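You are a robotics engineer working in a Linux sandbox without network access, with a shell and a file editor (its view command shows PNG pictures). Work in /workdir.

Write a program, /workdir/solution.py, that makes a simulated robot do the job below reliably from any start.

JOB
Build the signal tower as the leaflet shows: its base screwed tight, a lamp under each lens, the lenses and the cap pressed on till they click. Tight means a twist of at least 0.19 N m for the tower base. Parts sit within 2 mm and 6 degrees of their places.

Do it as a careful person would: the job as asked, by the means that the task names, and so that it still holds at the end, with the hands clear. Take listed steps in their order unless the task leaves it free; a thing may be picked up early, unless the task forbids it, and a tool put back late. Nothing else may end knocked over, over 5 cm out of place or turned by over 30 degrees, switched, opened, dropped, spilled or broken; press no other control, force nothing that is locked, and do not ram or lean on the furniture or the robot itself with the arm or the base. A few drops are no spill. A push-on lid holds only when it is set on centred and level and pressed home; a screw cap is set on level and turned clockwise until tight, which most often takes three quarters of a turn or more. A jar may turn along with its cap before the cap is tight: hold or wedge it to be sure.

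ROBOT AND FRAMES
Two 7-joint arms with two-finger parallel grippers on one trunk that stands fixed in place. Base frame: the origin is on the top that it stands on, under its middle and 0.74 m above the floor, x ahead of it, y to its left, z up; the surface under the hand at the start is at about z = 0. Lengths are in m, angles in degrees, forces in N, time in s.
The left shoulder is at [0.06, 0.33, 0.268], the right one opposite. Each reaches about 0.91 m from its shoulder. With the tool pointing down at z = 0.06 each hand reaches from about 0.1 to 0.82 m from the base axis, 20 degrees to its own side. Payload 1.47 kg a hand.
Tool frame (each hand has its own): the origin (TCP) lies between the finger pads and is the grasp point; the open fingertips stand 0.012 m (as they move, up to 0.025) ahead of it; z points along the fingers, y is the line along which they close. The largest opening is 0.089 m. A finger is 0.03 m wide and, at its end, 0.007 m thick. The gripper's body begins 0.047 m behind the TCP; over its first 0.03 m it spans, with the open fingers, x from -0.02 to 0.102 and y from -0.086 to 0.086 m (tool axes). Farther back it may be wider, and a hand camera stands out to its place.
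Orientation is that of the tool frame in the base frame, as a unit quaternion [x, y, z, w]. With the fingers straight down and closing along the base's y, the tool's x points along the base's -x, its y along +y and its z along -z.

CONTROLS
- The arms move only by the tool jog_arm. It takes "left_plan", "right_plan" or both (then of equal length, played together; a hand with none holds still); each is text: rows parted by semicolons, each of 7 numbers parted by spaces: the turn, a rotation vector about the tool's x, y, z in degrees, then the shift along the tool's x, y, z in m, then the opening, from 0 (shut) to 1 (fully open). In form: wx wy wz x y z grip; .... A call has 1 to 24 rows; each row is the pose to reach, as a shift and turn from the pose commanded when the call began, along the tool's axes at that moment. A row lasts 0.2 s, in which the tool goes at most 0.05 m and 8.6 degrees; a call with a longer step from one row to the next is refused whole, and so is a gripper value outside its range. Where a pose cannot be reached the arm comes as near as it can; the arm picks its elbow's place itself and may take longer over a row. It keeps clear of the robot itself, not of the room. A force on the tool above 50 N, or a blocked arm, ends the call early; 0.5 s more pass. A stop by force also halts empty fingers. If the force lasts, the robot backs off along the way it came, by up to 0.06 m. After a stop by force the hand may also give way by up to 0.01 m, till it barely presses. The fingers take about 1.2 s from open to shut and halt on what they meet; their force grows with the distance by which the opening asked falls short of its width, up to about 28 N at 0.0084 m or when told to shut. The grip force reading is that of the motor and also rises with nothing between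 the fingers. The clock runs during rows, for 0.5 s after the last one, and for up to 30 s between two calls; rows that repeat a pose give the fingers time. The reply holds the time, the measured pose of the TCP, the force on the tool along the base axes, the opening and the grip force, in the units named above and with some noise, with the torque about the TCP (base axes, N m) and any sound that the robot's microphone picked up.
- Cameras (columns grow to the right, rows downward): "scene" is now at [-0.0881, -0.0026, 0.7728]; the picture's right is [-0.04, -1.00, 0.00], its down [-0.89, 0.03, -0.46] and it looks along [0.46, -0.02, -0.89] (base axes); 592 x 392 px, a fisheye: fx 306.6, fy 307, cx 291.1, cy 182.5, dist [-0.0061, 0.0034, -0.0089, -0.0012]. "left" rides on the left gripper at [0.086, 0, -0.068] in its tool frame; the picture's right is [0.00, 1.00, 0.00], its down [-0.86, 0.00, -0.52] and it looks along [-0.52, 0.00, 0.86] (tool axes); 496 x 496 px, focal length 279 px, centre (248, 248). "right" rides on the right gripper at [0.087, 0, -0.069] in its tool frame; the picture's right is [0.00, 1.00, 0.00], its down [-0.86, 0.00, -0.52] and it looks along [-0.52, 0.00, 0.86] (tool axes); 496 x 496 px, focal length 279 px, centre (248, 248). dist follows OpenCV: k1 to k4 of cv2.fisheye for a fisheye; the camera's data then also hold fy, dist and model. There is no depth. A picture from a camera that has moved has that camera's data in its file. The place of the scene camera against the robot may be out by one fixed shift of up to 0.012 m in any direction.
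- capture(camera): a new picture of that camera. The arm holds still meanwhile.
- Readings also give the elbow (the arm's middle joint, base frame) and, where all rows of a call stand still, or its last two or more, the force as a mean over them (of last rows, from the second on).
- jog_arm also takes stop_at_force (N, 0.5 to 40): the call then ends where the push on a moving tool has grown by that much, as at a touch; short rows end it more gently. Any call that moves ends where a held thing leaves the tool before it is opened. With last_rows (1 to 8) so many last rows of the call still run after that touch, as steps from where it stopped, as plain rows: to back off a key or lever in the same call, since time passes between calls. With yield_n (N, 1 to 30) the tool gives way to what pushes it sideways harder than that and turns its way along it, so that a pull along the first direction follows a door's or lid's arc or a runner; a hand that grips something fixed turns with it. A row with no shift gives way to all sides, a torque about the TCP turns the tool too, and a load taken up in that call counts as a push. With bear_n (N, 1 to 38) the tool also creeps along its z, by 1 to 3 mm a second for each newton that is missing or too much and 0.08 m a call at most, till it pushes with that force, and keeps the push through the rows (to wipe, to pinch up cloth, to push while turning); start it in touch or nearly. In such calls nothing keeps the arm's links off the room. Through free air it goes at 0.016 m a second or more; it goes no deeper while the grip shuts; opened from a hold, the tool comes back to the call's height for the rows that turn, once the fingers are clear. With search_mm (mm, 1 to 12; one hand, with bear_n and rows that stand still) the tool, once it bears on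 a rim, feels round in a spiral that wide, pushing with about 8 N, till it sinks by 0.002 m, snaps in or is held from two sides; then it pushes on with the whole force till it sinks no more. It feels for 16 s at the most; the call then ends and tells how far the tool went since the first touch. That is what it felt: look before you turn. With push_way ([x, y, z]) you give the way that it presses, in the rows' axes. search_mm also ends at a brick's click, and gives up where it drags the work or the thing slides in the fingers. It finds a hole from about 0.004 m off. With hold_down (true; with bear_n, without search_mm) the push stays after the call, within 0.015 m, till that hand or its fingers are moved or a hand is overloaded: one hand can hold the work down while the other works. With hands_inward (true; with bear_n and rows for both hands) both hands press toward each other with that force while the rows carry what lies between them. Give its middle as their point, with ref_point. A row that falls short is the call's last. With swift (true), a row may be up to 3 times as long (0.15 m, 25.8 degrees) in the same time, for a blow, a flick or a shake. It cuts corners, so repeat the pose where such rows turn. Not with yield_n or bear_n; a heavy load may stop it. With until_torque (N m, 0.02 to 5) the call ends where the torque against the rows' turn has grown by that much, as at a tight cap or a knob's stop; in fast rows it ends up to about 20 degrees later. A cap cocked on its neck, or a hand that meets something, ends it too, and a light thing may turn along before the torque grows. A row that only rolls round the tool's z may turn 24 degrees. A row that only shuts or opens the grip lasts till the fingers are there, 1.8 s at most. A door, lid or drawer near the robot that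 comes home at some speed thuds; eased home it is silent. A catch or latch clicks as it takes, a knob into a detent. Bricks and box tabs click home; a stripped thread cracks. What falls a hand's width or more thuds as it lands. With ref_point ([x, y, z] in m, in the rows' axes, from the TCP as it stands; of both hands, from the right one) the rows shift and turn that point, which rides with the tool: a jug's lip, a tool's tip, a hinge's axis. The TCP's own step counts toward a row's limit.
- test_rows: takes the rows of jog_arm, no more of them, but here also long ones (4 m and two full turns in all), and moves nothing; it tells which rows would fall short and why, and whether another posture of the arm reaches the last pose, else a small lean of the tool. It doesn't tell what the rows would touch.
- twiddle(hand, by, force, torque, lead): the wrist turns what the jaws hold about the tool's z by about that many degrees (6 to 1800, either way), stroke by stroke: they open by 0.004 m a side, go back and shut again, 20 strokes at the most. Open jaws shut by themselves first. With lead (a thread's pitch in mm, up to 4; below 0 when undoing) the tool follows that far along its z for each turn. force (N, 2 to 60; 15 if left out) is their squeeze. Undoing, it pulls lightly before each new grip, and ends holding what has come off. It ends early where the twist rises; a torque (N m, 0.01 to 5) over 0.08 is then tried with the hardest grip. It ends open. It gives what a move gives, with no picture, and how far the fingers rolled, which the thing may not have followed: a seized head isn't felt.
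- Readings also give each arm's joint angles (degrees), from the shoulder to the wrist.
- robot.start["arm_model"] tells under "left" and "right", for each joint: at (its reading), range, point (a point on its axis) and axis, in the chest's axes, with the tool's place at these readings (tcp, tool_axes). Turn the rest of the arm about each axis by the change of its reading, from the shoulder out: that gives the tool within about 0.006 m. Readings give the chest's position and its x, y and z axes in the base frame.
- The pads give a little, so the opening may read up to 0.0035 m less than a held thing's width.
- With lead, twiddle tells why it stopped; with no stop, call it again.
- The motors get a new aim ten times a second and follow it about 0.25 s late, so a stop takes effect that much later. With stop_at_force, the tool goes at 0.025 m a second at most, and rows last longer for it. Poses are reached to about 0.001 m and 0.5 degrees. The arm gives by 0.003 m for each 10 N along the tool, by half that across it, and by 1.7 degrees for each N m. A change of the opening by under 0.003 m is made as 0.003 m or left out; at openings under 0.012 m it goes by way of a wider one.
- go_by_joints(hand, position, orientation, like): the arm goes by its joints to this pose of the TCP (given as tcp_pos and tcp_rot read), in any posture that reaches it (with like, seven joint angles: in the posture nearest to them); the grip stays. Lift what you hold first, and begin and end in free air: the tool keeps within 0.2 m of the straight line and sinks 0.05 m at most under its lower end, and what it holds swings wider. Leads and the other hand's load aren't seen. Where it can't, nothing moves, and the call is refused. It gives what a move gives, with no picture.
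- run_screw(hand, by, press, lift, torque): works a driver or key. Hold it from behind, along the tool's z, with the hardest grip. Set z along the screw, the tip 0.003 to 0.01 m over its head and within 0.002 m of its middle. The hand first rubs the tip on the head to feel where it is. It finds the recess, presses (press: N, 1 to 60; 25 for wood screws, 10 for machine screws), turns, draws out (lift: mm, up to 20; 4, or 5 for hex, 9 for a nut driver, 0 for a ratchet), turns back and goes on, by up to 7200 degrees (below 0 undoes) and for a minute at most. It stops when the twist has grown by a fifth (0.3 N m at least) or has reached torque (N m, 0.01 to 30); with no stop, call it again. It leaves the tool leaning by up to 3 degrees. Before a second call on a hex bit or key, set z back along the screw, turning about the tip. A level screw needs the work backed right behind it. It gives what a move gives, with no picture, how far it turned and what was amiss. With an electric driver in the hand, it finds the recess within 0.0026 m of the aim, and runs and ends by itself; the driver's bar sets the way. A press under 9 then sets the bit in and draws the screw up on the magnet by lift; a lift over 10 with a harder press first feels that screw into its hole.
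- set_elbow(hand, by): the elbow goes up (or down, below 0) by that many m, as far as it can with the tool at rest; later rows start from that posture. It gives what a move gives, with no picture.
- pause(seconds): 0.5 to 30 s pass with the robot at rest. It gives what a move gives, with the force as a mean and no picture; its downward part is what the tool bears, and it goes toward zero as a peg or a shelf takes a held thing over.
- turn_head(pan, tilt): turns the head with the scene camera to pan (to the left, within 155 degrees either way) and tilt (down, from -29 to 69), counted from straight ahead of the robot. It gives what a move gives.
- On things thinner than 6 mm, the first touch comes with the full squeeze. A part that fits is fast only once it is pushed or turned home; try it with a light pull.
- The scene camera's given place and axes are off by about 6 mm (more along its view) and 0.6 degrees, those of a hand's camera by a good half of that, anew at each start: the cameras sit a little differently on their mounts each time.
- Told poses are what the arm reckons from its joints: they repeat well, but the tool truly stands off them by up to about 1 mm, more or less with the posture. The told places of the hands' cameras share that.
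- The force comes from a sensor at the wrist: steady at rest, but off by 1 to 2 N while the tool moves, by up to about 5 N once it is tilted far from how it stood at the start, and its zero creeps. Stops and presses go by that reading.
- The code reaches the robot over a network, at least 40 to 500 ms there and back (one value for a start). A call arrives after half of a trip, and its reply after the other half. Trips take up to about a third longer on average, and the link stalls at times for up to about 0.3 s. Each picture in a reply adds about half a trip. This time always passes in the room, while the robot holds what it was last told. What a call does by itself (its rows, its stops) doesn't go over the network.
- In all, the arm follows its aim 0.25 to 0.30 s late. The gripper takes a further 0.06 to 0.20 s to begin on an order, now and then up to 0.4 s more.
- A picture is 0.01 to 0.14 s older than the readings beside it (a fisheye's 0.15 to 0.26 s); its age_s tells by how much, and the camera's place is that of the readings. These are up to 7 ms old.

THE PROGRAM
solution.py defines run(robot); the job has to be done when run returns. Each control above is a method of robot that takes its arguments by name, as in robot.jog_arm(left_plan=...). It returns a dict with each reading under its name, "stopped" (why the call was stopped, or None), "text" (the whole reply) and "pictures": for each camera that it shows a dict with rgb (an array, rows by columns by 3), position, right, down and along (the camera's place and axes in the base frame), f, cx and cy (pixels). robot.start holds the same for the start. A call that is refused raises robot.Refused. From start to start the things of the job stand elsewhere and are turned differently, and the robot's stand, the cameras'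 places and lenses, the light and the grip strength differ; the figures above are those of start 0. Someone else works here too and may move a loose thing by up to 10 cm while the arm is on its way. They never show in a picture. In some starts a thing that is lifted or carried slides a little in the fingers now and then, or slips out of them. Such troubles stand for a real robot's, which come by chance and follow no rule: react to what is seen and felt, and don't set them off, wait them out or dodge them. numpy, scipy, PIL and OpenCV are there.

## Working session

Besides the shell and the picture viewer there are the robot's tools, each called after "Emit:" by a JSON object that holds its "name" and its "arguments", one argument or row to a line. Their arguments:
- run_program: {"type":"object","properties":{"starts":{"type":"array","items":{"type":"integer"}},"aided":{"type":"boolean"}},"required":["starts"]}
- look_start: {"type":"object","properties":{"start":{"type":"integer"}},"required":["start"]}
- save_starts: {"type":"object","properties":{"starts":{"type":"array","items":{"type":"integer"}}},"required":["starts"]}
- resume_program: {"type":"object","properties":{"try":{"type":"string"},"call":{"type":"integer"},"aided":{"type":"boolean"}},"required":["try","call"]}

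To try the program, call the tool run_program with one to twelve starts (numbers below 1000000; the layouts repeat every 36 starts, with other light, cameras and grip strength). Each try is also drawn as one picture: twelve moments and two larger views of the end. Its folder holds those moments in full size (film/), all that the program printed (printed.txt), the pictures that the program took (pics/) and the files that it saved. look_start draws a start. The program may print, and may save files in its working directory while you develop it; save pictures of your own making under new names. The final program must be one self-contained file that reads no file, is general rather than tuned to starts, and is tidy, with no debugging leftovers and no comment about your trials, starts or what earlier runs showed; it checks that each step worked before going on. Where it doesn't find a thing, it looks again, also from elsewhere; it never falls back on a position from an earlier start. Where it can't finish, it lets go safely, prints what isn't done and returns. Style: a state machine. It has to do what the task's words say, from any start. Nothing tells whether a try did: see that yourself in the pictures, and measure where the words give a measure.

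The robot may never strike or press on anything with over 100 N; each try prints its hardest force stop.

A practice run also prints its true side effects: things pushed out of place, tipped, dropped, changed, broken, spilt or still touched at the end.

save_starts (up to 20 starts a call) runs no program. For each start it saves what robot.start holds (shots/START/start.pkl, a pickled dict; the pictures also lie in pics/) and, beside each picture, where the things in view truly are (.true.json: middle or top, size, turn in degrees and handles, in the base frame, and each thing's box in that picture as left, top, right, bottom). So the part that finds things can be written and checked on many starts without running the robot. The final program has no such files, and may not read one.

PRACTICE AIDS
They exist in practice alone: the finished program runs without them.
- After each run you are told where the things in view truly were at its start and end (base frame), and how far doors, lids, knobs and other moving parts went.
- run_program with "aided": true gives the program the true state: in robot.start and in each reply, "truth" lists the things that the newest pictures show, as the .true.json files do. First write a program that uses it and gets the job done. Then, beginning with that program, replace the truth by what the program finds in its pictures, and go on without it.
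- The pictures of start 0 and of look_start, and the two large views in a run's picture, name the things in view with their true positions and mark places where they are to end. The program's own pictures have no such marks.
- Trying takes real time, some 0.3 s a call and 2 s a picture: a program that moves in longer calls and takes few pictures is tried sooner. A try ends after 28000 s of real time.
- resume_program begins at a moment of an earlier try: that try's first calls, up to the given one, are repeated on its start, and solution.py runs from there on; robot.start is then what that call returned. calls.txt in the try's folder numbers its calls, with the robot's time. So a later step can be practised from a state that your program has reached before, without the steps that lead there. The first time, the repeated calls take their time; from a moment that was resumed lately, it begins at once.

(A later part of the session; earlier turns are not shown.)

Emit:
{"name": "run_program", "arguments": {
  "starts": [108,111,112,115,116,118,120,121,123,124,125,127]
}}

```text
start 108: the program ran to its end; ended at 795 s after 424 calls; force stops 0; side effects: none; picture: runs/058_start108/film.png
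truly, at the start (base frame, m): weighted tower foot middle [0.337, -0.044, 0.017], turned -162.0 degrees; plug-in lamp middle [0.237, 0.108, 0.02], turned -90.0 degrees; plug-in lamp middle [0.279, 0.094, 0.02], turned -110.0 degrees; plug-in lamp middle [0.421, 0.224, 0.02], turned 151.0 degrees; plug-in lamp middle [0.293, 0.216, 0.02], turned 57.0 degrees; tower base middle [0.233, 0.191, 0.024], turned -155.0 degrees; green lens middle [0.414, -0.286, 0.022], turned 57.0 degrees; blue lens middle [0.25, -0.229, 0.026], turned 90.0 degrees; orange lens middle [0.321, -0.251, 0.026], turned 10.0 degrees; red lens middle [0.25, -0.311, 0.026], turned 90.0 degrees; tower cap middle [0.344, 0.105, 0.016], turned -103.0 degrees; signal tower leaflet middle [0.564, -0.045, 0.133], turned -90.0 degrees; lens tray middle [0.291, -0.27, 0.006], turned -90.0 degrees; box of terminals middle [0.748, -0.219, 0.215], turned -90.0 degrees; lamp tray middle [0.321, 0.15, 0.007], turned -90.0 degrees; box of terminals middle [0.748, -0.217, 0.165], turned -91.0 degrees
truly, at the end (base frame, m): weighted tower foot middle [0.336, -0.043, 0.017], turned -162.0 degrees; plug-in lamp middle [0.336, -0.043, 0.18], turned -147.0 degrees; tower base middle [0.336, -0.043, 0.04], turned 150.0 degrees; green lens middle [0.336, -0.043, 0.076], turned 108.0 degrees; blue lens middle [0.336, -0.043, 0.114], turned 168.0 degrees; orange lens middle [0.336, -0.043, 0.152], turned 20.0 degrees; red lens middle [0.336, -0.043, 0.191], turned 99.0 degrees; tower cap middle [0.336, -0.043, 0.217], turned -121.0 degrees; orange work t-shirt middle [0.273, 0.469, 0.04], its own corners (two of the hem, then the upper outer ends) [[0.151, 0.472, 0.002], [0.282, 0.481, 0.002], [0.175, 0.356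, 0.009], [0.187, 0.533, 0.001]], the middle of its top edge [0.388, 0.443, 0.005], 14% lying open; lens tray middle [0.291, -0.27, 0.006], turned -90.0 degrees; lamp tray middle [0.321, 0.15, 0.007], turned -90.0 degrees
The tower is built: the base took 0.35 N m, and the lenses and the cap clicked.

start 111: the program ran to its end; ended at 797 s after 404 calls; force stops 0; side effects: none; picture: runs/058_start111/film.png
truly, at the start (base frame, m): weighted tower foot middle [0.25, -0.013, 0.017], turned -98.0 degrees; plug-in lamp middle [0.383, 0.198, 0.02], turned -52.0 degrees; plug-in lamp middle [0.385, 0.243, 0.02], turned -101.0 degrees; plug-in lamp middle [0.26, 0.18, 0.02], turned 47.0 degrees; plug-in lamp middle [0.377, 0.296, 0.016], turned 133.0 degrees; tower base middle [0.266, 0.236, 0.024], turned 90.0 degrees; green lens middle [0.429, -0.251, 0.022], turned 86.0 degrees; blue lens middle [0.25, -0.179, 0.026], turned 90.0 degrees; orange lens middle [0.343, -0.265, 0.026], turned 163.0 degrees; red lens middle [0.25, -0.261, 0.026], turned 90.0 degrees; tower cap middle [0.306, 0.311, 0.01], turned 174.0 degrees; signal tower leaflet middle [0.569, -0.074, 0.133], turned -90.0 degrees; lamp tray middle [0.321, 0.2, 0.007], turned -90.0 degrees; lens tray middle [0.291, -0.22, 0.006], turned -90.0 degrees; box of terminals middle [0.748, 0.265, 0.165], turned -89.0 degrees; box of wood screws middle [0.733, 0.126, 0.17], turned -91.0 degrees
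truly, at the end (base frame, m): weighted tower foot middle [0.25, -0.013, 0.017], turned -98.0 degrees; tower base middle [0.25, -0.013, 0.04], turned 98.0 degrees; green lens middle [0.25, -0.013, 0.076], turned 85.0 degrees; blue lens middle [0.25, -0.013, 0.114], turned 93.0 degrees; orange lens middle [0.25, -0.013, 0.152], turned -165.0 degrees; red lens middle [0.25, -0.013, 0.191], turned 91.0 degrees; tower cap middle [0.25, -0.013, 0.217], turned -177.0 degrees; orange work t-shirt middle [0.273, 0.519, 0.04], its own corners (two of the hem, then the upper outer ends) [[0.151, 0.522, 0.002], [0.282, 0.531, 0.002], [0.175, 0.406, 0.009], [0.188, 0.583, 0.001]], the middle of its top edge [0.388, 0.493, 0.005], 14% lying open; lens tray middle [0.291, -0.22, 0.006], turned -90.0 degrees; lamp tray middle [0.321, 0.2, 0.007], turned -90.0 degrees
The tower is built: the base took 0.30 N m, and the lenses and the cap clicked.

start 112: the program ran to its end; ended at 947 s after 447 calls; force stops 0; side effects: none; picture: runs/058_start112/film.png
truly, at the start (base frame, m): weighted tower foot middle [0.217, 0.001, 0.017], turned 51.0 degrees; plug-in lamp middle [0.369, 0.177, 0.02], turned 76.0 degrees; plug-in lamp middle [0.206, 0.147, 0.02], turned -12.0 degrees; plug-in lamp middle [0.353, 0.313, 0.016], turned 146.0 degrees; plug-in lamp middle [0.413, 0.335, 0.009], turned -1.0 degrees; tower base middle [0.166, 0.235, 0.02], turned 0.0 degrees; green lens middle [0.332, -0.261, 0.026], turned 90.0 degrees; blue lens middle [0.25, -0.179, 0.026], turned 90.0 degrees; orange lens middle [0.332, -0.179, 0.026], turned 90.0 degrees; red lens middle [0.25, -0.261, 0.026], turned 90.0 degrees; tower cap middle [0.408, 0.235, 0.014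], turned 175.0 degrees; signal tower leaflet middle [0.558, 0.02, 0.133], turned -90.0 degrees; lamp tray middle [0.321, 0.2, 0.007], turned -90.0 degrees; box of terminals middle [0.748, -0.169, 0.215], turned -90.0 degrees; box of crimp lugs middle [0.738, -0.015, 0.2], turned -91.0 degrees; box of terminals middle [0.748, -0.167, 0.165], turned -91.0 degrees
truly, at the end (base frame, m): weighted tower foot middle [0.217, 0.001, 0.017], turned 51.0 degrees; tower base middle [0.217, 0.001, 0.04], turned -13.0 degrees; green lens middle [0.217, 0.001, 0.076], turned -180.0 degrees; blue lens middle [0.217, 0.001, 0.114], turned -180.0 degrees; orange lens middle [0.217, 0.001, 0.152], turned 110.0 degrees; red lens middle [0.217, 0.001, 0.191], turned 111.0 degrees; tower cap middle [0.217, 0.001, 0.217], turned 132.0 degrees; orange work t-shirt middle [0.273, 0.519, 0.04], its own corners (two of the hem, then the upper outer ends) [[0.151, 0.522, 0.002], [0.282, 0.531, 0.002], [0.175, 0.406, 0.009], [0.187, 0.583, 0.001]], the middle of its top edge [0.388, 0.493, 0.005], 14% lying open; lens tray middle [0.291, -0.22, 0.006], turned -90.0 degrees; lamp tray middle [0.321, 0.2, 0.007], turned -90.0 degrees
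The tower is built: the base took 0.34 N m, and the lenses and the cap clicked.

start 115: the program ran to its end; ended at 821 s after 432 calls; force stops 0; side effects: none; picture: runs/058_start115/film.png
truly, at the start (base frame, m): weighted tower foot middle [0.216, 0.0, 0.017], turned 166.0 degrees; plug-in lamp middle [0.254, 0.188, 0.02], turned -93.0 degrees; plug-in lamp middle [0.308, 0.177, 0.02], turned -37.0 degrees; plug-in lamp middle [0.407, 0.292, 0.016], turned 98.0 degrees; plug-in lamp middle [0.415, 0.233, 0.02], turned -111.0 degrees; tower base middle [0.143, 0.232, 0.02], turned -92.0 degrees; green lens middle [0.431, -0.286, 0.022], turned -83.0 degrees; blue lens middle [0.25, -0.179, 0.026], turned 90.0 degrees; orange lens middle [0.332, -0.179, 0.026], turned 90.0 degrees; red lens middle [0.25, -0.261, 0.026], turned 90.0 degrees; tower cap middle [0.403, 0.162, 0.016], turned -4.0 degrees; lamp tray middle [0.321, 0.2, 0.007], turned -90.0 degrees; signal tower leaflet middle [0.561, -0.01, 0.133], turned -90.0 degrees; box of wood screws middle [0.733, 0.126, 0.17], turned -91.0 degrees; lens tray middle [0.291, -0.22, 0.006], turned -90.0 degrees; box of terminals middle [0.748, 0.265, 0.165], turned -89.0 degrees
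truly, at the end (base frame, m): weighted tower foot middle [0.216, 0.0, 0.017], turned 166.0 degrees; tower base middle [0.216, 0.0, 0.04], turned -85.0 degrees; green lens middle [0.216, 0.0, 0.076], turned 1.0 degrees; blue lens middle [0.216, 0.0, 0.114], turned 88.0 degrees; orange lens middle [0.216, 0.0, 0.152], turned 110.0 degrees; red lens middle [0.216, 0.0, 0.191], turned 92.0 degrees; tower cap middle [0.216, 0.0, 0.217], turned -45.0 degrees; orange work t-shirt middle [0.273, 0.519, 0.04], its own corners (two of the hem, then the upper outer ends) [[0.151, 0.522, 0.002], [0.282, 0.531, 0.002], [0.175, 0.406, 0.009], [0.187, 0.583, 0.001]], the middle of its top edge [0.388, 0.493, 0.005], 14% lying open; lens tray middle [0.291, -0.22, 0.006], turned -90.0 degrees; lamp tray middle [0.321, 0.199, 0.007], turned -90.0 degrees
The tower is built: the base took 0.33 N m, and the lenses and the cap clicked.

start 116: the program ran to its end; ended at 848 s after 426 calls; force stops 0; side effects: none; picture: runs/058_start116/film.png
truly, at the start (base frame, m): weighted tower foot middle [0.192, 0.092, 0.017], turned 124.0 degrees; plug-in lamp middle [0.327, 0.303, 0.02], turned 143.0 degrees; plug-in lamp middle [0.247, 0.274, 0.02], turned -30.0 degrees; plug-in lamp middle [0.303, 0.349, 0.02], turned 96.0 degrees; plug-in lamp middle [0.33, 0.413, 0.016], turned 42.0 degrees; tower base middle [0.227, 0.417, 0.02], turned 109.0 degrees; green lens middle [0.332, -0.161, 0.026], turned 90.0 degrees; blue lens middle [0.415, -0.175, 0.022], turned -99.0 degrees; orange lens middle [0.332, -0.079, 0.026], turned 90.0 degrees; red lens middle [0.256, -0.127, 0.026], turned -103.0 degrees; tower cap middle [0.384, 0.342, 0.014], turned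 86.0 degrees; signal tower leaflet middle [0.569, 0.079, 0.133], turned -91.0 degrees; box of terminals middle [0.748, -0.069, 0.215], turned -90.0 degrees; box of crimp lugs middle [0.738, 0.085, 0.2], turned -91.0 degrees; box of crimp lugs middle [0.832, 0.086, 0.2], turned -91.0 degrees; box of wood screws middle [0.733, 0.226, 0.17], turned -91.0 degrees
truly, at the end (base frame, m): weighted tower foot middle [0.192, 0.093, 0.017], turned 122.0 degrees; tower base middle [0.192, 0.093, 0.04], turned 39.0 degrees; green lens middle [0.192, 0.093, 0.076], turned -157.0 degrees; blue lens middle [0.192, 0.093, 0.114], turned -5.0 degrees; orange lens middle [0.192, 0.093, 0.152], turned 117.0 degrees; red lens middle [0.192, 0.093, 0.191], turned -83.0 degrees; tower cap middle [0.192, 0.093, 0.217], turned -43.0 degrees; lamp tray middle [0.321, 0.3, 0.007], turned -90.0 degrees; orange work t-shirt middle [0.273, 0.619, 0.04], its own corners (two of the hem, then the upper outer ends) [[0.151, 0.622, 0.002], [0.282, 0.631, 0.002], [0.175, 0.506, 0.009], [0.188, 0.683, 0.001]], the middle of its top edge [0.388, 0.593, 0.005], 14% lying open; lens tray middle [0.291, -0.12, 0.006], turned -90.0 degrees
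The tower is built: the base took 0.35 N m, and the lenses and the cap clicked.

start 118: the program ran to its end; ended at 794 s after 396 calls; force stops 0; side effects: none; picture: runs/058_start118/film.png
truly, at the start (base frame, m): weighted tower foot middle [0.183, 0.043, 0.017], turned 15.0 degrees; plug-in lamp middle [0.187, 0.208, 0.02], turned -90.0 degrees; plug-in lamp middle [0.243, 0.208, 0.02], turned -90.0 degrees; plug-in lamp middle [0.281, 0.214, 0.02], turned 42.0 degrees; plug-in lamp middle [0.323, 0.238, 0.02], turned -178.0 degrees; tower base middle [0.177, 0.286, 0.024], turned -123.0 degrees; green lens middle [0.19, -0.221, 0.026], turned 163.0 degrees; blue lens middle [0.2, -0.129, 0.026], turned 90.0 degrees; orange lens middle [0.366, -0.167, 0.022], turned 66.0 degrees; red lens middle [0.29, -0.125, 0.026], turned 167.0 degrees; tower cap middle [0.259, 0.304, 0.014], turned 155.0 degrees; signal tower leaflet middle [0.511, 0.04, 0.133], turned -90.0 degrees; box of terminals middle [0.698, -0.119, 0.215], turned -90.0 degrees; box of crimp lugs middle [0.688, 0.035, 0.2], turned -91.0 degrees; box of wood screws middle [0.683, 0.176, 0.17], turned -91.0 degrees; box of crimp lugs middle [0.782, 0.036, 0.2], turned -91.0 degrees
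truly, at the end (base frame, m): weighted tower foot middle [0.184, 0.043, 0.017], turned 15.0 degrees; tower base middle [0.184, 0.043, 0.04], turned -169.0 degrees; green lens middle [0.184, 0.043, 0.076], turned -175.0 degrees; blue lens middle [0.184, 0.043, 0.114], turned 160.0 degrees; orange lens middle [0.184, 0.043, 0.152], turned -175.0 degrees; red lens middle [0.184, 0.043, 0.191], turned -153.0 degrees; tower cap middle [0.184, 0.043, 0.217], turned 156.0 degrees; orange work t-shirt middle [0.222, 0.569, 0.04], its own corners (two of the hem, then the upper outer ends) [[0.101, 0.572, 0.002], [0.232, 0.581, 0.002], [0.125, 0.456, 0.009], [0.137, 0.633, 0.001]], the middle of its top edge [0.338, 0.543, 0.005], 14% lying open; lamp tray middle [0.27, 0.251, 0.007], turned -90.0 degrees; box of wall plugs middle [0.693, -0.433, 0.26], turned -90.0 degrees; lens tray middle [0.241, -0.17, 0.006], turned -90.0 degrees; box of wall plugs middle [0.693, -0.436, 0.18], turned -91.0 degrees; box of crimp lugs middle [0.688, 0.467, 0.16], turned -91.0 degrees; box of terminals middle [0.698, 0.315, 0.165], turned -89.0 degrees; box of wood screws middle [0.683, 0.594, 0.23], turned -91.0 degrees
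The tower is built: the base took 0.34 N m, and the lenses and the cap clicked.

start 120: the program ran to its end; ended at 985 s after 462 calls; force stops 0; side effects: none; picture: runs/058_start120/film.png
truly, at the start (base frame, m): weighted tower foot middle [0.341, -0.108, 0.017], turned 57.0 degrees; plug-in lamp middle [0.248, 0.084, 0.02], turned -96.0 degrees; plug-in lamp middle [0.313, 0.058, 0.02], turned -179.0 degrees; plug-in lamp middle [0.317, 0.156, 0.02], turned -165.0 degrees; plug-in lamp middle [0.429, 0.076, 0.02], turned -96.0 degrees; tower base middle [0.232, 0.151, 0.024], turned 172.0 degrees; green lens middle [0.317, -0.31, 0.026], turned -84.0 degrees; blue lens middle [0.242, -0.284, 0.026], turned -22.0 degrees; orange lens middle [0.405, -0.309, 0.022], turned 44.0 degrees; red lens middle [0.25, -0.361, 0.026], turned 90.0 degrees; tower cap middle [0.392, 0.214, 0.01], turned 109.0 degrees; lamp tray middle [0.321, 0.1, 0.007], turned -90.0 degrees; signal tower leaflet middle [0.561, -0.11, 0.133], turned -90.0 degrees; box of wood screws middle [0.733, 0.026, 0.17], turned -91.0 degrees; box of terminals middle [0.748, 0.165, 0.165], turned -89.0 degrees; lens tray middle [0.291, -0.32, 0.006], turned -90.0 degrees
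truly, at the end (base frame, m): weighted tower foot middle [0.341, -0.107, 0.017], turned 57.0 degrees; tower base middle [0.341, -0.107, 0.04], turned 160.0 degrees; green lens middle [0.341, -0.107, 0.076], turned -63.0 degrees; blue lens middle [0.341, -0.107, 0.114], turned -43.0 degrees; orange lens middle [0.341, -0.107, 0.152], turned 113.0 degrees; red lens middle [0.341, -0.107, 0.191], turned 97.0 degrees; tower cap middle [0.341, -0.107, 0.217], turned 111.0 degrees; orange work t-shirt middle [0.273, 0.419, 0.04], its own corners (two of the hem, then the upper outer ends) [[0.151, 0.422, 0.002], [0.282, 0.431, 0.002], [0.175, 0.306, 0.009], [0.187, 0.483, 0.001]], the middle of its top edge [0.388, 0.393, 0.005], 14% lying open; lens tray middle [0.291, -0.32, 0.006], turned -90.0 degrees; box of wood screws middle [0.733, 0.444, 0.23], turned -91.0 degrees
The tower is built: the base took 0.35 N m, and the lenses and the cap clicked.

start 121: the program ran to its end; ended at 1157 s after 547 calls; force stops 0; side effects: none; picture: runs/058_start121/film.png
truly, at the start (base frame, m): weighted tower foot middle [0.2, 0.053, 0.017], turned -167.0 degrees; plug-in lamp middle [0.209, 0.239, 0.02], turned -155.0 degrees; plug-in lamp middle [0.277, 0.36, 0.016], turned -103.0 degrees; plug-in lamp middle [0.256, 0.217, 0.02], turned -119.0 degrees; plug-in lamp middle [0.254, 0.291, 0.02], turned 59.0 degrees; tower base middle [0.167, 0.304, 0.024], turned -4.0 degrees; green lens middle [0.355, -0.158, 0.022], turned -141.0 degrees; blue lens middle [0.195, -0.139, 0.026], turned -161.0 degrees; orange lens middle [0.282, -0.129, 0.026], turned 90.0 degrees; red lens middle [0.2, -0.211, 0.026], turned 90.0 degrees; tower cap middle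 [0.318, 0.258, 0.014], turned 91.0 degrees; box of wall plugs middle [0.693, -0.433, 0.26], turned -90.0 degrees; box of crimp lugs middle [0.688, 0.467, 0.16], turned -91.0 degrees; box of terminals middle [0.698, 0.315, 0.165], turned -89.0 degrees; box of wall plugs middle [0.693, -0.436, 0.18], turned -91.0 degrees; box of wood screws middle [0.683, 0.594, 0.23], turned -91.0 degrees
truly, at the end (base frame, m): weighted tower foot middle [0.2, 0.053, 0.017], turned -167.0 degrees; plug-in lamp middle [0.049, 0.256, 0.016], turned -103.0 degrees; tower base middle [0.2, 0.053, 0.04], turned -7.0 degrees; green lens middle [0.2, 0.053, 0.076], turned -136.0 degrees; blue lens middle [0.2, 0.053, 0.114], turned -162.0 degrees; orange lens middle [0.2, 0.053, 0.152], turned 100.0 degrees; red lens middle [0.2, -0.211, 0.026], turned 90.0 degrees; tower cap middle [0.318, 0.258, 0.014], turned 91.0 degrees; orange work t-shirt middle [0.223, 0.569, 0.04], its own corners (two of the hem, then the upper outer ends) [[0.101, 0.572, 0.002], [0.232, 0.581, 0.002], [0.125, 0.456, 0.009], [0.138, 0.633, 0.001]], the middle of its top edge [0.338, 0.543, 0.005], 14% lying open; lamp tray middle [0.253, 0.246, 0.007], turned -92.0 degrees; box of wall plugs middle [0.693, -0.433, 0.26], turned -90.0 degrees; lens tray middle [0.241, -0.17, 0.006], turned -90.0 degrees; box of wall plugs middle [0.693, -0.436, 0.18], turned -91.0 degrees; box of crimp lugs middle [0.688, 0.467, 0.16], turned -91.0 degrees; box of terminals middle [0.698, 0.315, 0.165], turned -89.0 degrees; box of wood screws middle [0.683, 0.594, 0.23], turned -91.0 degrees
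Not done: lamp, red, cap (no lamp was found).

start 123: the program ran to its end; ended at 980 s after 471 calls; force stops 0; side effects: none; picture: runs/058_start123/film.png
truly, at the start (base frame, m): weighted tower foot middle [0.318, -0.015, 0.017], turned 64.0 degrees; plug-in lamp middle [0.418, 0.205, 0.02], turned -163.0 degrees; plug-in lamp middle [0.335, 0.172, 0.02], turned -94.0 degrees; plug-in lamp middle [0.297, 0.313, 0.016], turned 84.0 degrees; plug-in lamp middle [0.405, 0.158, 0.02], turned -90.0 degrees; tower base middle [0.23, 0.228, 0.024], turned -73.0 degrees; green lens middle [0.33, -0.25, 0.026], turned 89.0 degrees; blue lens middle [0.235, -0.266, 0.026], turned 90.0 degrees; orange lens middle [0.405, -0.181, 0.022], turned -91.0 degrees; red lens middle [0.419, -0.252, 0.022], turned -158.0 degrees; tower cap middle [0.326, 0.24, 0.014], turned -20.0 degrees; signal tower leaflet middle [0.562, -0.047, 0.133], turned -90.0 degrees; lamp tray middle [0.321, 0.2, 0.007], turned -90.0 degrees; lens tray middle [0.291, -0.22, 0.006], turned -90.0 degrees; box of terminals middle [0.748, -0.169, 0.215], turned -90.0 degrees; box of wood screws middle [0.733, 0.126, 0.17], turned -91.0 degrees
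truly, at the end (base frame, m): weighted tower foot middle [0.317, -0.014, 0.017], turned 64.0 degrees; tower base middle [0.317, -0.014, 0.04], turned 125.0 degrees; green lens middle [0.317, -0.014, 0.076], turned 99.0 degrees; blue lens middle [0.317, -0.014, 0.114], turned 90.0 degrees; orange lens middle [0.317, -0.014, 0.152], turned -111.0 degrees; red lens middle [0.317, -0.014, 0.191], turned -78.0 degrees; tower cap middle [0.317, -0.014, 0.217], turned 8.0 degrees; orange work t-shirt middle [0.273, 0.519, 0.04], its own corners (two of the hem, then the upper outer ends) [[0.151, 0.522, 0.002], [0.282, 0.531, 0.002], [0.175, 0.406, 0.009], [0.188, 0.583, 0.001]], the middle of its top edge [0.388, 0.493, 0.005], 14% lying open; lens tray middle [0.291, -0.22, 0.006], turned -90.0 degrees; lamp tray middle [0.321, 0.2, 0.007], turned -90.0 degrees
The tower is built: the base took 0.31 N m, and the lenses and the cap clicked.

start 124: the program ran to its end; ended at 959 s after 428 calls; force stops 0; side effects: none; picture: runs/058_start124/film.png
truly, at the start (base frame, m): weighted tower foot middle [0.212, 0.007, 0.017], turned 4.0 degrees; plug-in lamp middle [0.258, 0.16, 0.02], turned 173.0 degrees; plug-in lamp middle [0.425, 0.201, 0.02], turned -80.0 degrees; plug-in lamp middle [0.428, 0.168, 0.02], turned 11.0 degrees; plug-in lamp middle [0.412, 0.238, 0.02], turned 32.0 degrees; tower base middle [0.224, 0.251, 0.024], turned -105.0 degrees; green lens middle [0.42, -0.277, 0.022], turned 129.0 degrees; blue lens middle [0.25, -0.179, 0.026], turned 90.0 degrees; orange lens middle [0.332, -0.179, 0.026], turned 90.0 degrees; red lens middle [0.25, -0.261, 0.026], turned 90.0 degrees; tower cap middle [0.308, 0.23, 0.014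], turned 63.0 degrees; signal tower leaflet middle [0.566, 0.005, 0.133], turned -89.0 degrees; box of terminals middle [0.748, -0.169, 0.215], turned -90.0 degrees; box of crimp lugs middle [0.738, -0.015, 0.2], turned -91.0 degrees; lamp tray middle [0.321, 0.2, 0.007], turned -90.0 degrees; box of wood screws middle [0.733, 0.126, 0.17], turned -91.0 degrees
truly, at the end (base frame, m): weighted tower foot middle [0.212, 0.007, 0.017], turned 4.0 degrees; tower base middle [0.212, 0.007, 0.04], turned -113.0 degrees; green lens middle [0.212, 0.007, 0.076], turned -173.0 degrees; blue lens middle [0.212, 0.007, 0.114], turned 91.0 degrees; orange lens middle [0.212, 0.007, 0.152], turned 89.0 degrees; red lens middle [0.212, 0.007, 0.191], turned 110.0 degrees; tower cap middle [0.212, 0.007, 0.217], turned 64.0 degrees; orange work t-shirt middle [0.273, 0.519, 0.04], its own corners (two of the hem, then the upper outer ends) [[0.151, 0.522, 0.002], [0.282, 0.531, 0.002], [0.175, 0.406, 0.009], [0.187, 0.583, 0.001]], the middle of its top edge [0.388, 0.493, 0.005], 14% lying open; lens tray middle [0.291, -0.22, 0.006], turned -90.0 degrees; lamp tray middle [0.321, 0.2, 0.007], turned -90.0 degrees
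The tower is built: the base took 0.34 N m, and the lenses and the cap clicked.

start 125: the program ran to its end; ended at 790 s after 404 calls; force stops 0; side effects: none; picture: runs/058_start125/film.png
truly, at the start (base frame, m): weighted tower foot middle [0.281, -0.118, 0.017], turned 104.0 degrees; plug-in lamp middle [0.237, 0.058, 0.02], turned -90.0 degrees; plug-in lamp middle [0.293, 0.058, 0.02], turned -90.0 degrees; plug-in lamp middle [0.327, 0.071, 0.02], turned 13.0 degrees; plug-in lamp middle [0.405, 0.058, 0.02], turned -90.0 degrees; tower base middle [0.241, 0.22, 0.02], turned 28.0 degrees; green lens middle [0.332, -0.361, 0.026], turned 90.0 degrees; blue lens middle [0.25, -0.279, 0.026], turned 90.0 degrees; orange lens middle [0.417, -0.324, 0.022], turned 22.0 degrees; red lens middle [0.25, -0.361, 0.026], turned 90.0 degrees; tower cap middle [0.393, 0.149, 0.014], turned -8.0 degrees; box of wall plugs middle [0.743, -0.583, 0.26], turned -90.0 degrees; lamp tray middle [0.321, 0.1, 0.007], turned -90.0 degrees; signal tower leaflet middle [0.561, -0.11, 0.133], turned -90.0 degrees; box of wood screws middle [0.733, 0.026, 0.17], turned -91.0 degrees; box of terminals middle [0.748, -0.269, 0.215], turned -90.0 degrees
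truly, at the end (base frame, m): weighted tower foot middle [0.281, -0.117, 0.017], turned 104.0 degrees; tower base middle [0.281, -0.117, 0.04], turned 32.0 degrees; green lens middle [0.281, -0.117, 0.076], turned 129.0 degrees; blue lens middle [0.281, -0.117, 0.114], turned 91.0 degrees; orange lens middle [0.281, -0.117, 0.152], turned 102.0 degrees; red lens middle [0.281, -0.117, 0.191], turned 123.0 degrees; tower cap middle [0.281, -0.117, 0.217], turned -9.0 degrees; orange work t-shirt middle [0.273, 0.419, 0.04], its own corners (two of the hem, then the upper outer ends) [[0.151, 0.422, 0.002], [0.282, 0.431, 0.002], [0.175, 0.306, 0.009], [0.187, 0.483, 0.001]], the middle of its top edge [0.388, 0.393, 0.005], 14% lying open; lens tray middle [0.291, -0.32, 0.006], turned -90.0 degrees; box of wood screws middle [0.733, 0.444, 0.23], turned -91.0 degrees
The tower is built: the base took 0.34 N m, and the lenses and the cap clicked.

start 127: the program ran to its end; ended at 845 s after 416 calls; force stops 0; side effects: none; picture: runs/058_start127/film.png
truly, at the start (base frame, m): weighted tower foot middle [0.295, -0.012, 0.017], turned -14.0 degrees; plug-in lamp middle [0.258, 0.175, 0.02], turned 43.0 degrees; plug-in lamp middle [0.431, 0.257, 0.02], turned 22.0 degrees; plug-in lamp middle [0.208, 0.148, 0.02], turned -79.0 degrees; plug-in lamp middle [0.371, 0.164, 0.02], turned 165.0 degrees; tower base middle [0.219, 0.317, 0.02], turned -107.0 degrees; green lens middle [0.332, -0.261, 0.026], turned 90.0 degrees; blue lens middle [0.25, -0.179, 0.026], turned 90.0 degrees; orange lens middle [0.418, -0.215, 0.022], turned -78.0 degrees; red lens middle [0.25, -0.261, 0.026], turned 90.0 degrees; tower cap middle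 [0.369, 0.256, 0.014], turned -158.0 degrees; lamp tray middle [0.321, 0.2, 0.007], turned -90.0 degrees; signal tower leaflet middle [0.561, -0.01, 0.133], turned -90.0 degrees; box of wood screws middle [0.733, 0.126, 0.17], turned -91.0 degrees; lens tray middle [0.291, -0.22, 0.006], turned -90.0 degrees; box of terminals middle [0.748, 0.265, 0.165], turned -89.0 degrees
truly, at the end (base frame, m): weighted tower foot middle [0.294, -0.012, 0.017], turned -14.0 degrees; tower base middle [0.294, -0.012, 0.04], turned -100.0 degrees; green lens middle [0.294, -0.012, 0.076], turned 108.0 degrees; blue lens middle [0.294, -0.012, 0.114], turned 87.0 degrees; orange lens middle [0.294, -0.012, 0.152], turned -8.0 degrees; red lens middle [0.294, -0.012, 0.191], turned 101.0 degrees; tower cap middle [0.294, -0.012, 0.217], turned -148.0 degrees; orange work t-shirt middle [0.273, 0.519, 0.04], its own corners (two of the hem, then the upper outer ends) [[0.151, 0.522, 0.002], [0.282, 0.531, 0.002], [0.175, 0.406, 0.009], [0.187, 0.583, 0.001]], the middle of its top edge [0.388, 0.493, 0.005], 14% lying open; lens tray middle [0.291, -0.22, 0.006], turned -90.0 degrees; lamp tray middle [0.321, 0.2, 0.007], turned -90.0 degrees
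The tower is built: the base took 0.32 N m, and the lenses and the cap clicked.
```

```bash
cd /workdir && ls runs | tail -20 && ls runs/058_start121 runs/058_start121/film && cat runs/058_start121/printed.txt && wc -l src/*.py && md5sum solution.py
```

```text
052_start1050
052_start1053
052_start95
053_start95
054_start1026
055_start1022
056_start1022
057_start1022
058_start108
058_start111
058_start112
058_start115
058_start116
058_start118
058_start120
058_start121
058_start123
058_start124
058_start125
058_start127
runs/058_start121:
calls.txt
film
film.png
pics
printed.txt
solution.py

runs/058_start121/film:
00_0s.png
01_22s.png
02_72s.png
03_101s.png
04_219s.png
05_270s.png
06_381s.png
07_473s.png
08_660s.png
09_818s.png
10_1066s.png
11_1157s.png
Not done: lamp, red, cap (no lamp was found).
  101 src/dev.py
  657 src/job.py
  270 src/motion.py
  179 src/room.py
  723 src/vision.py
 1930 total
8095fa52ad193e380658e07d62f804d2  solution.py
```

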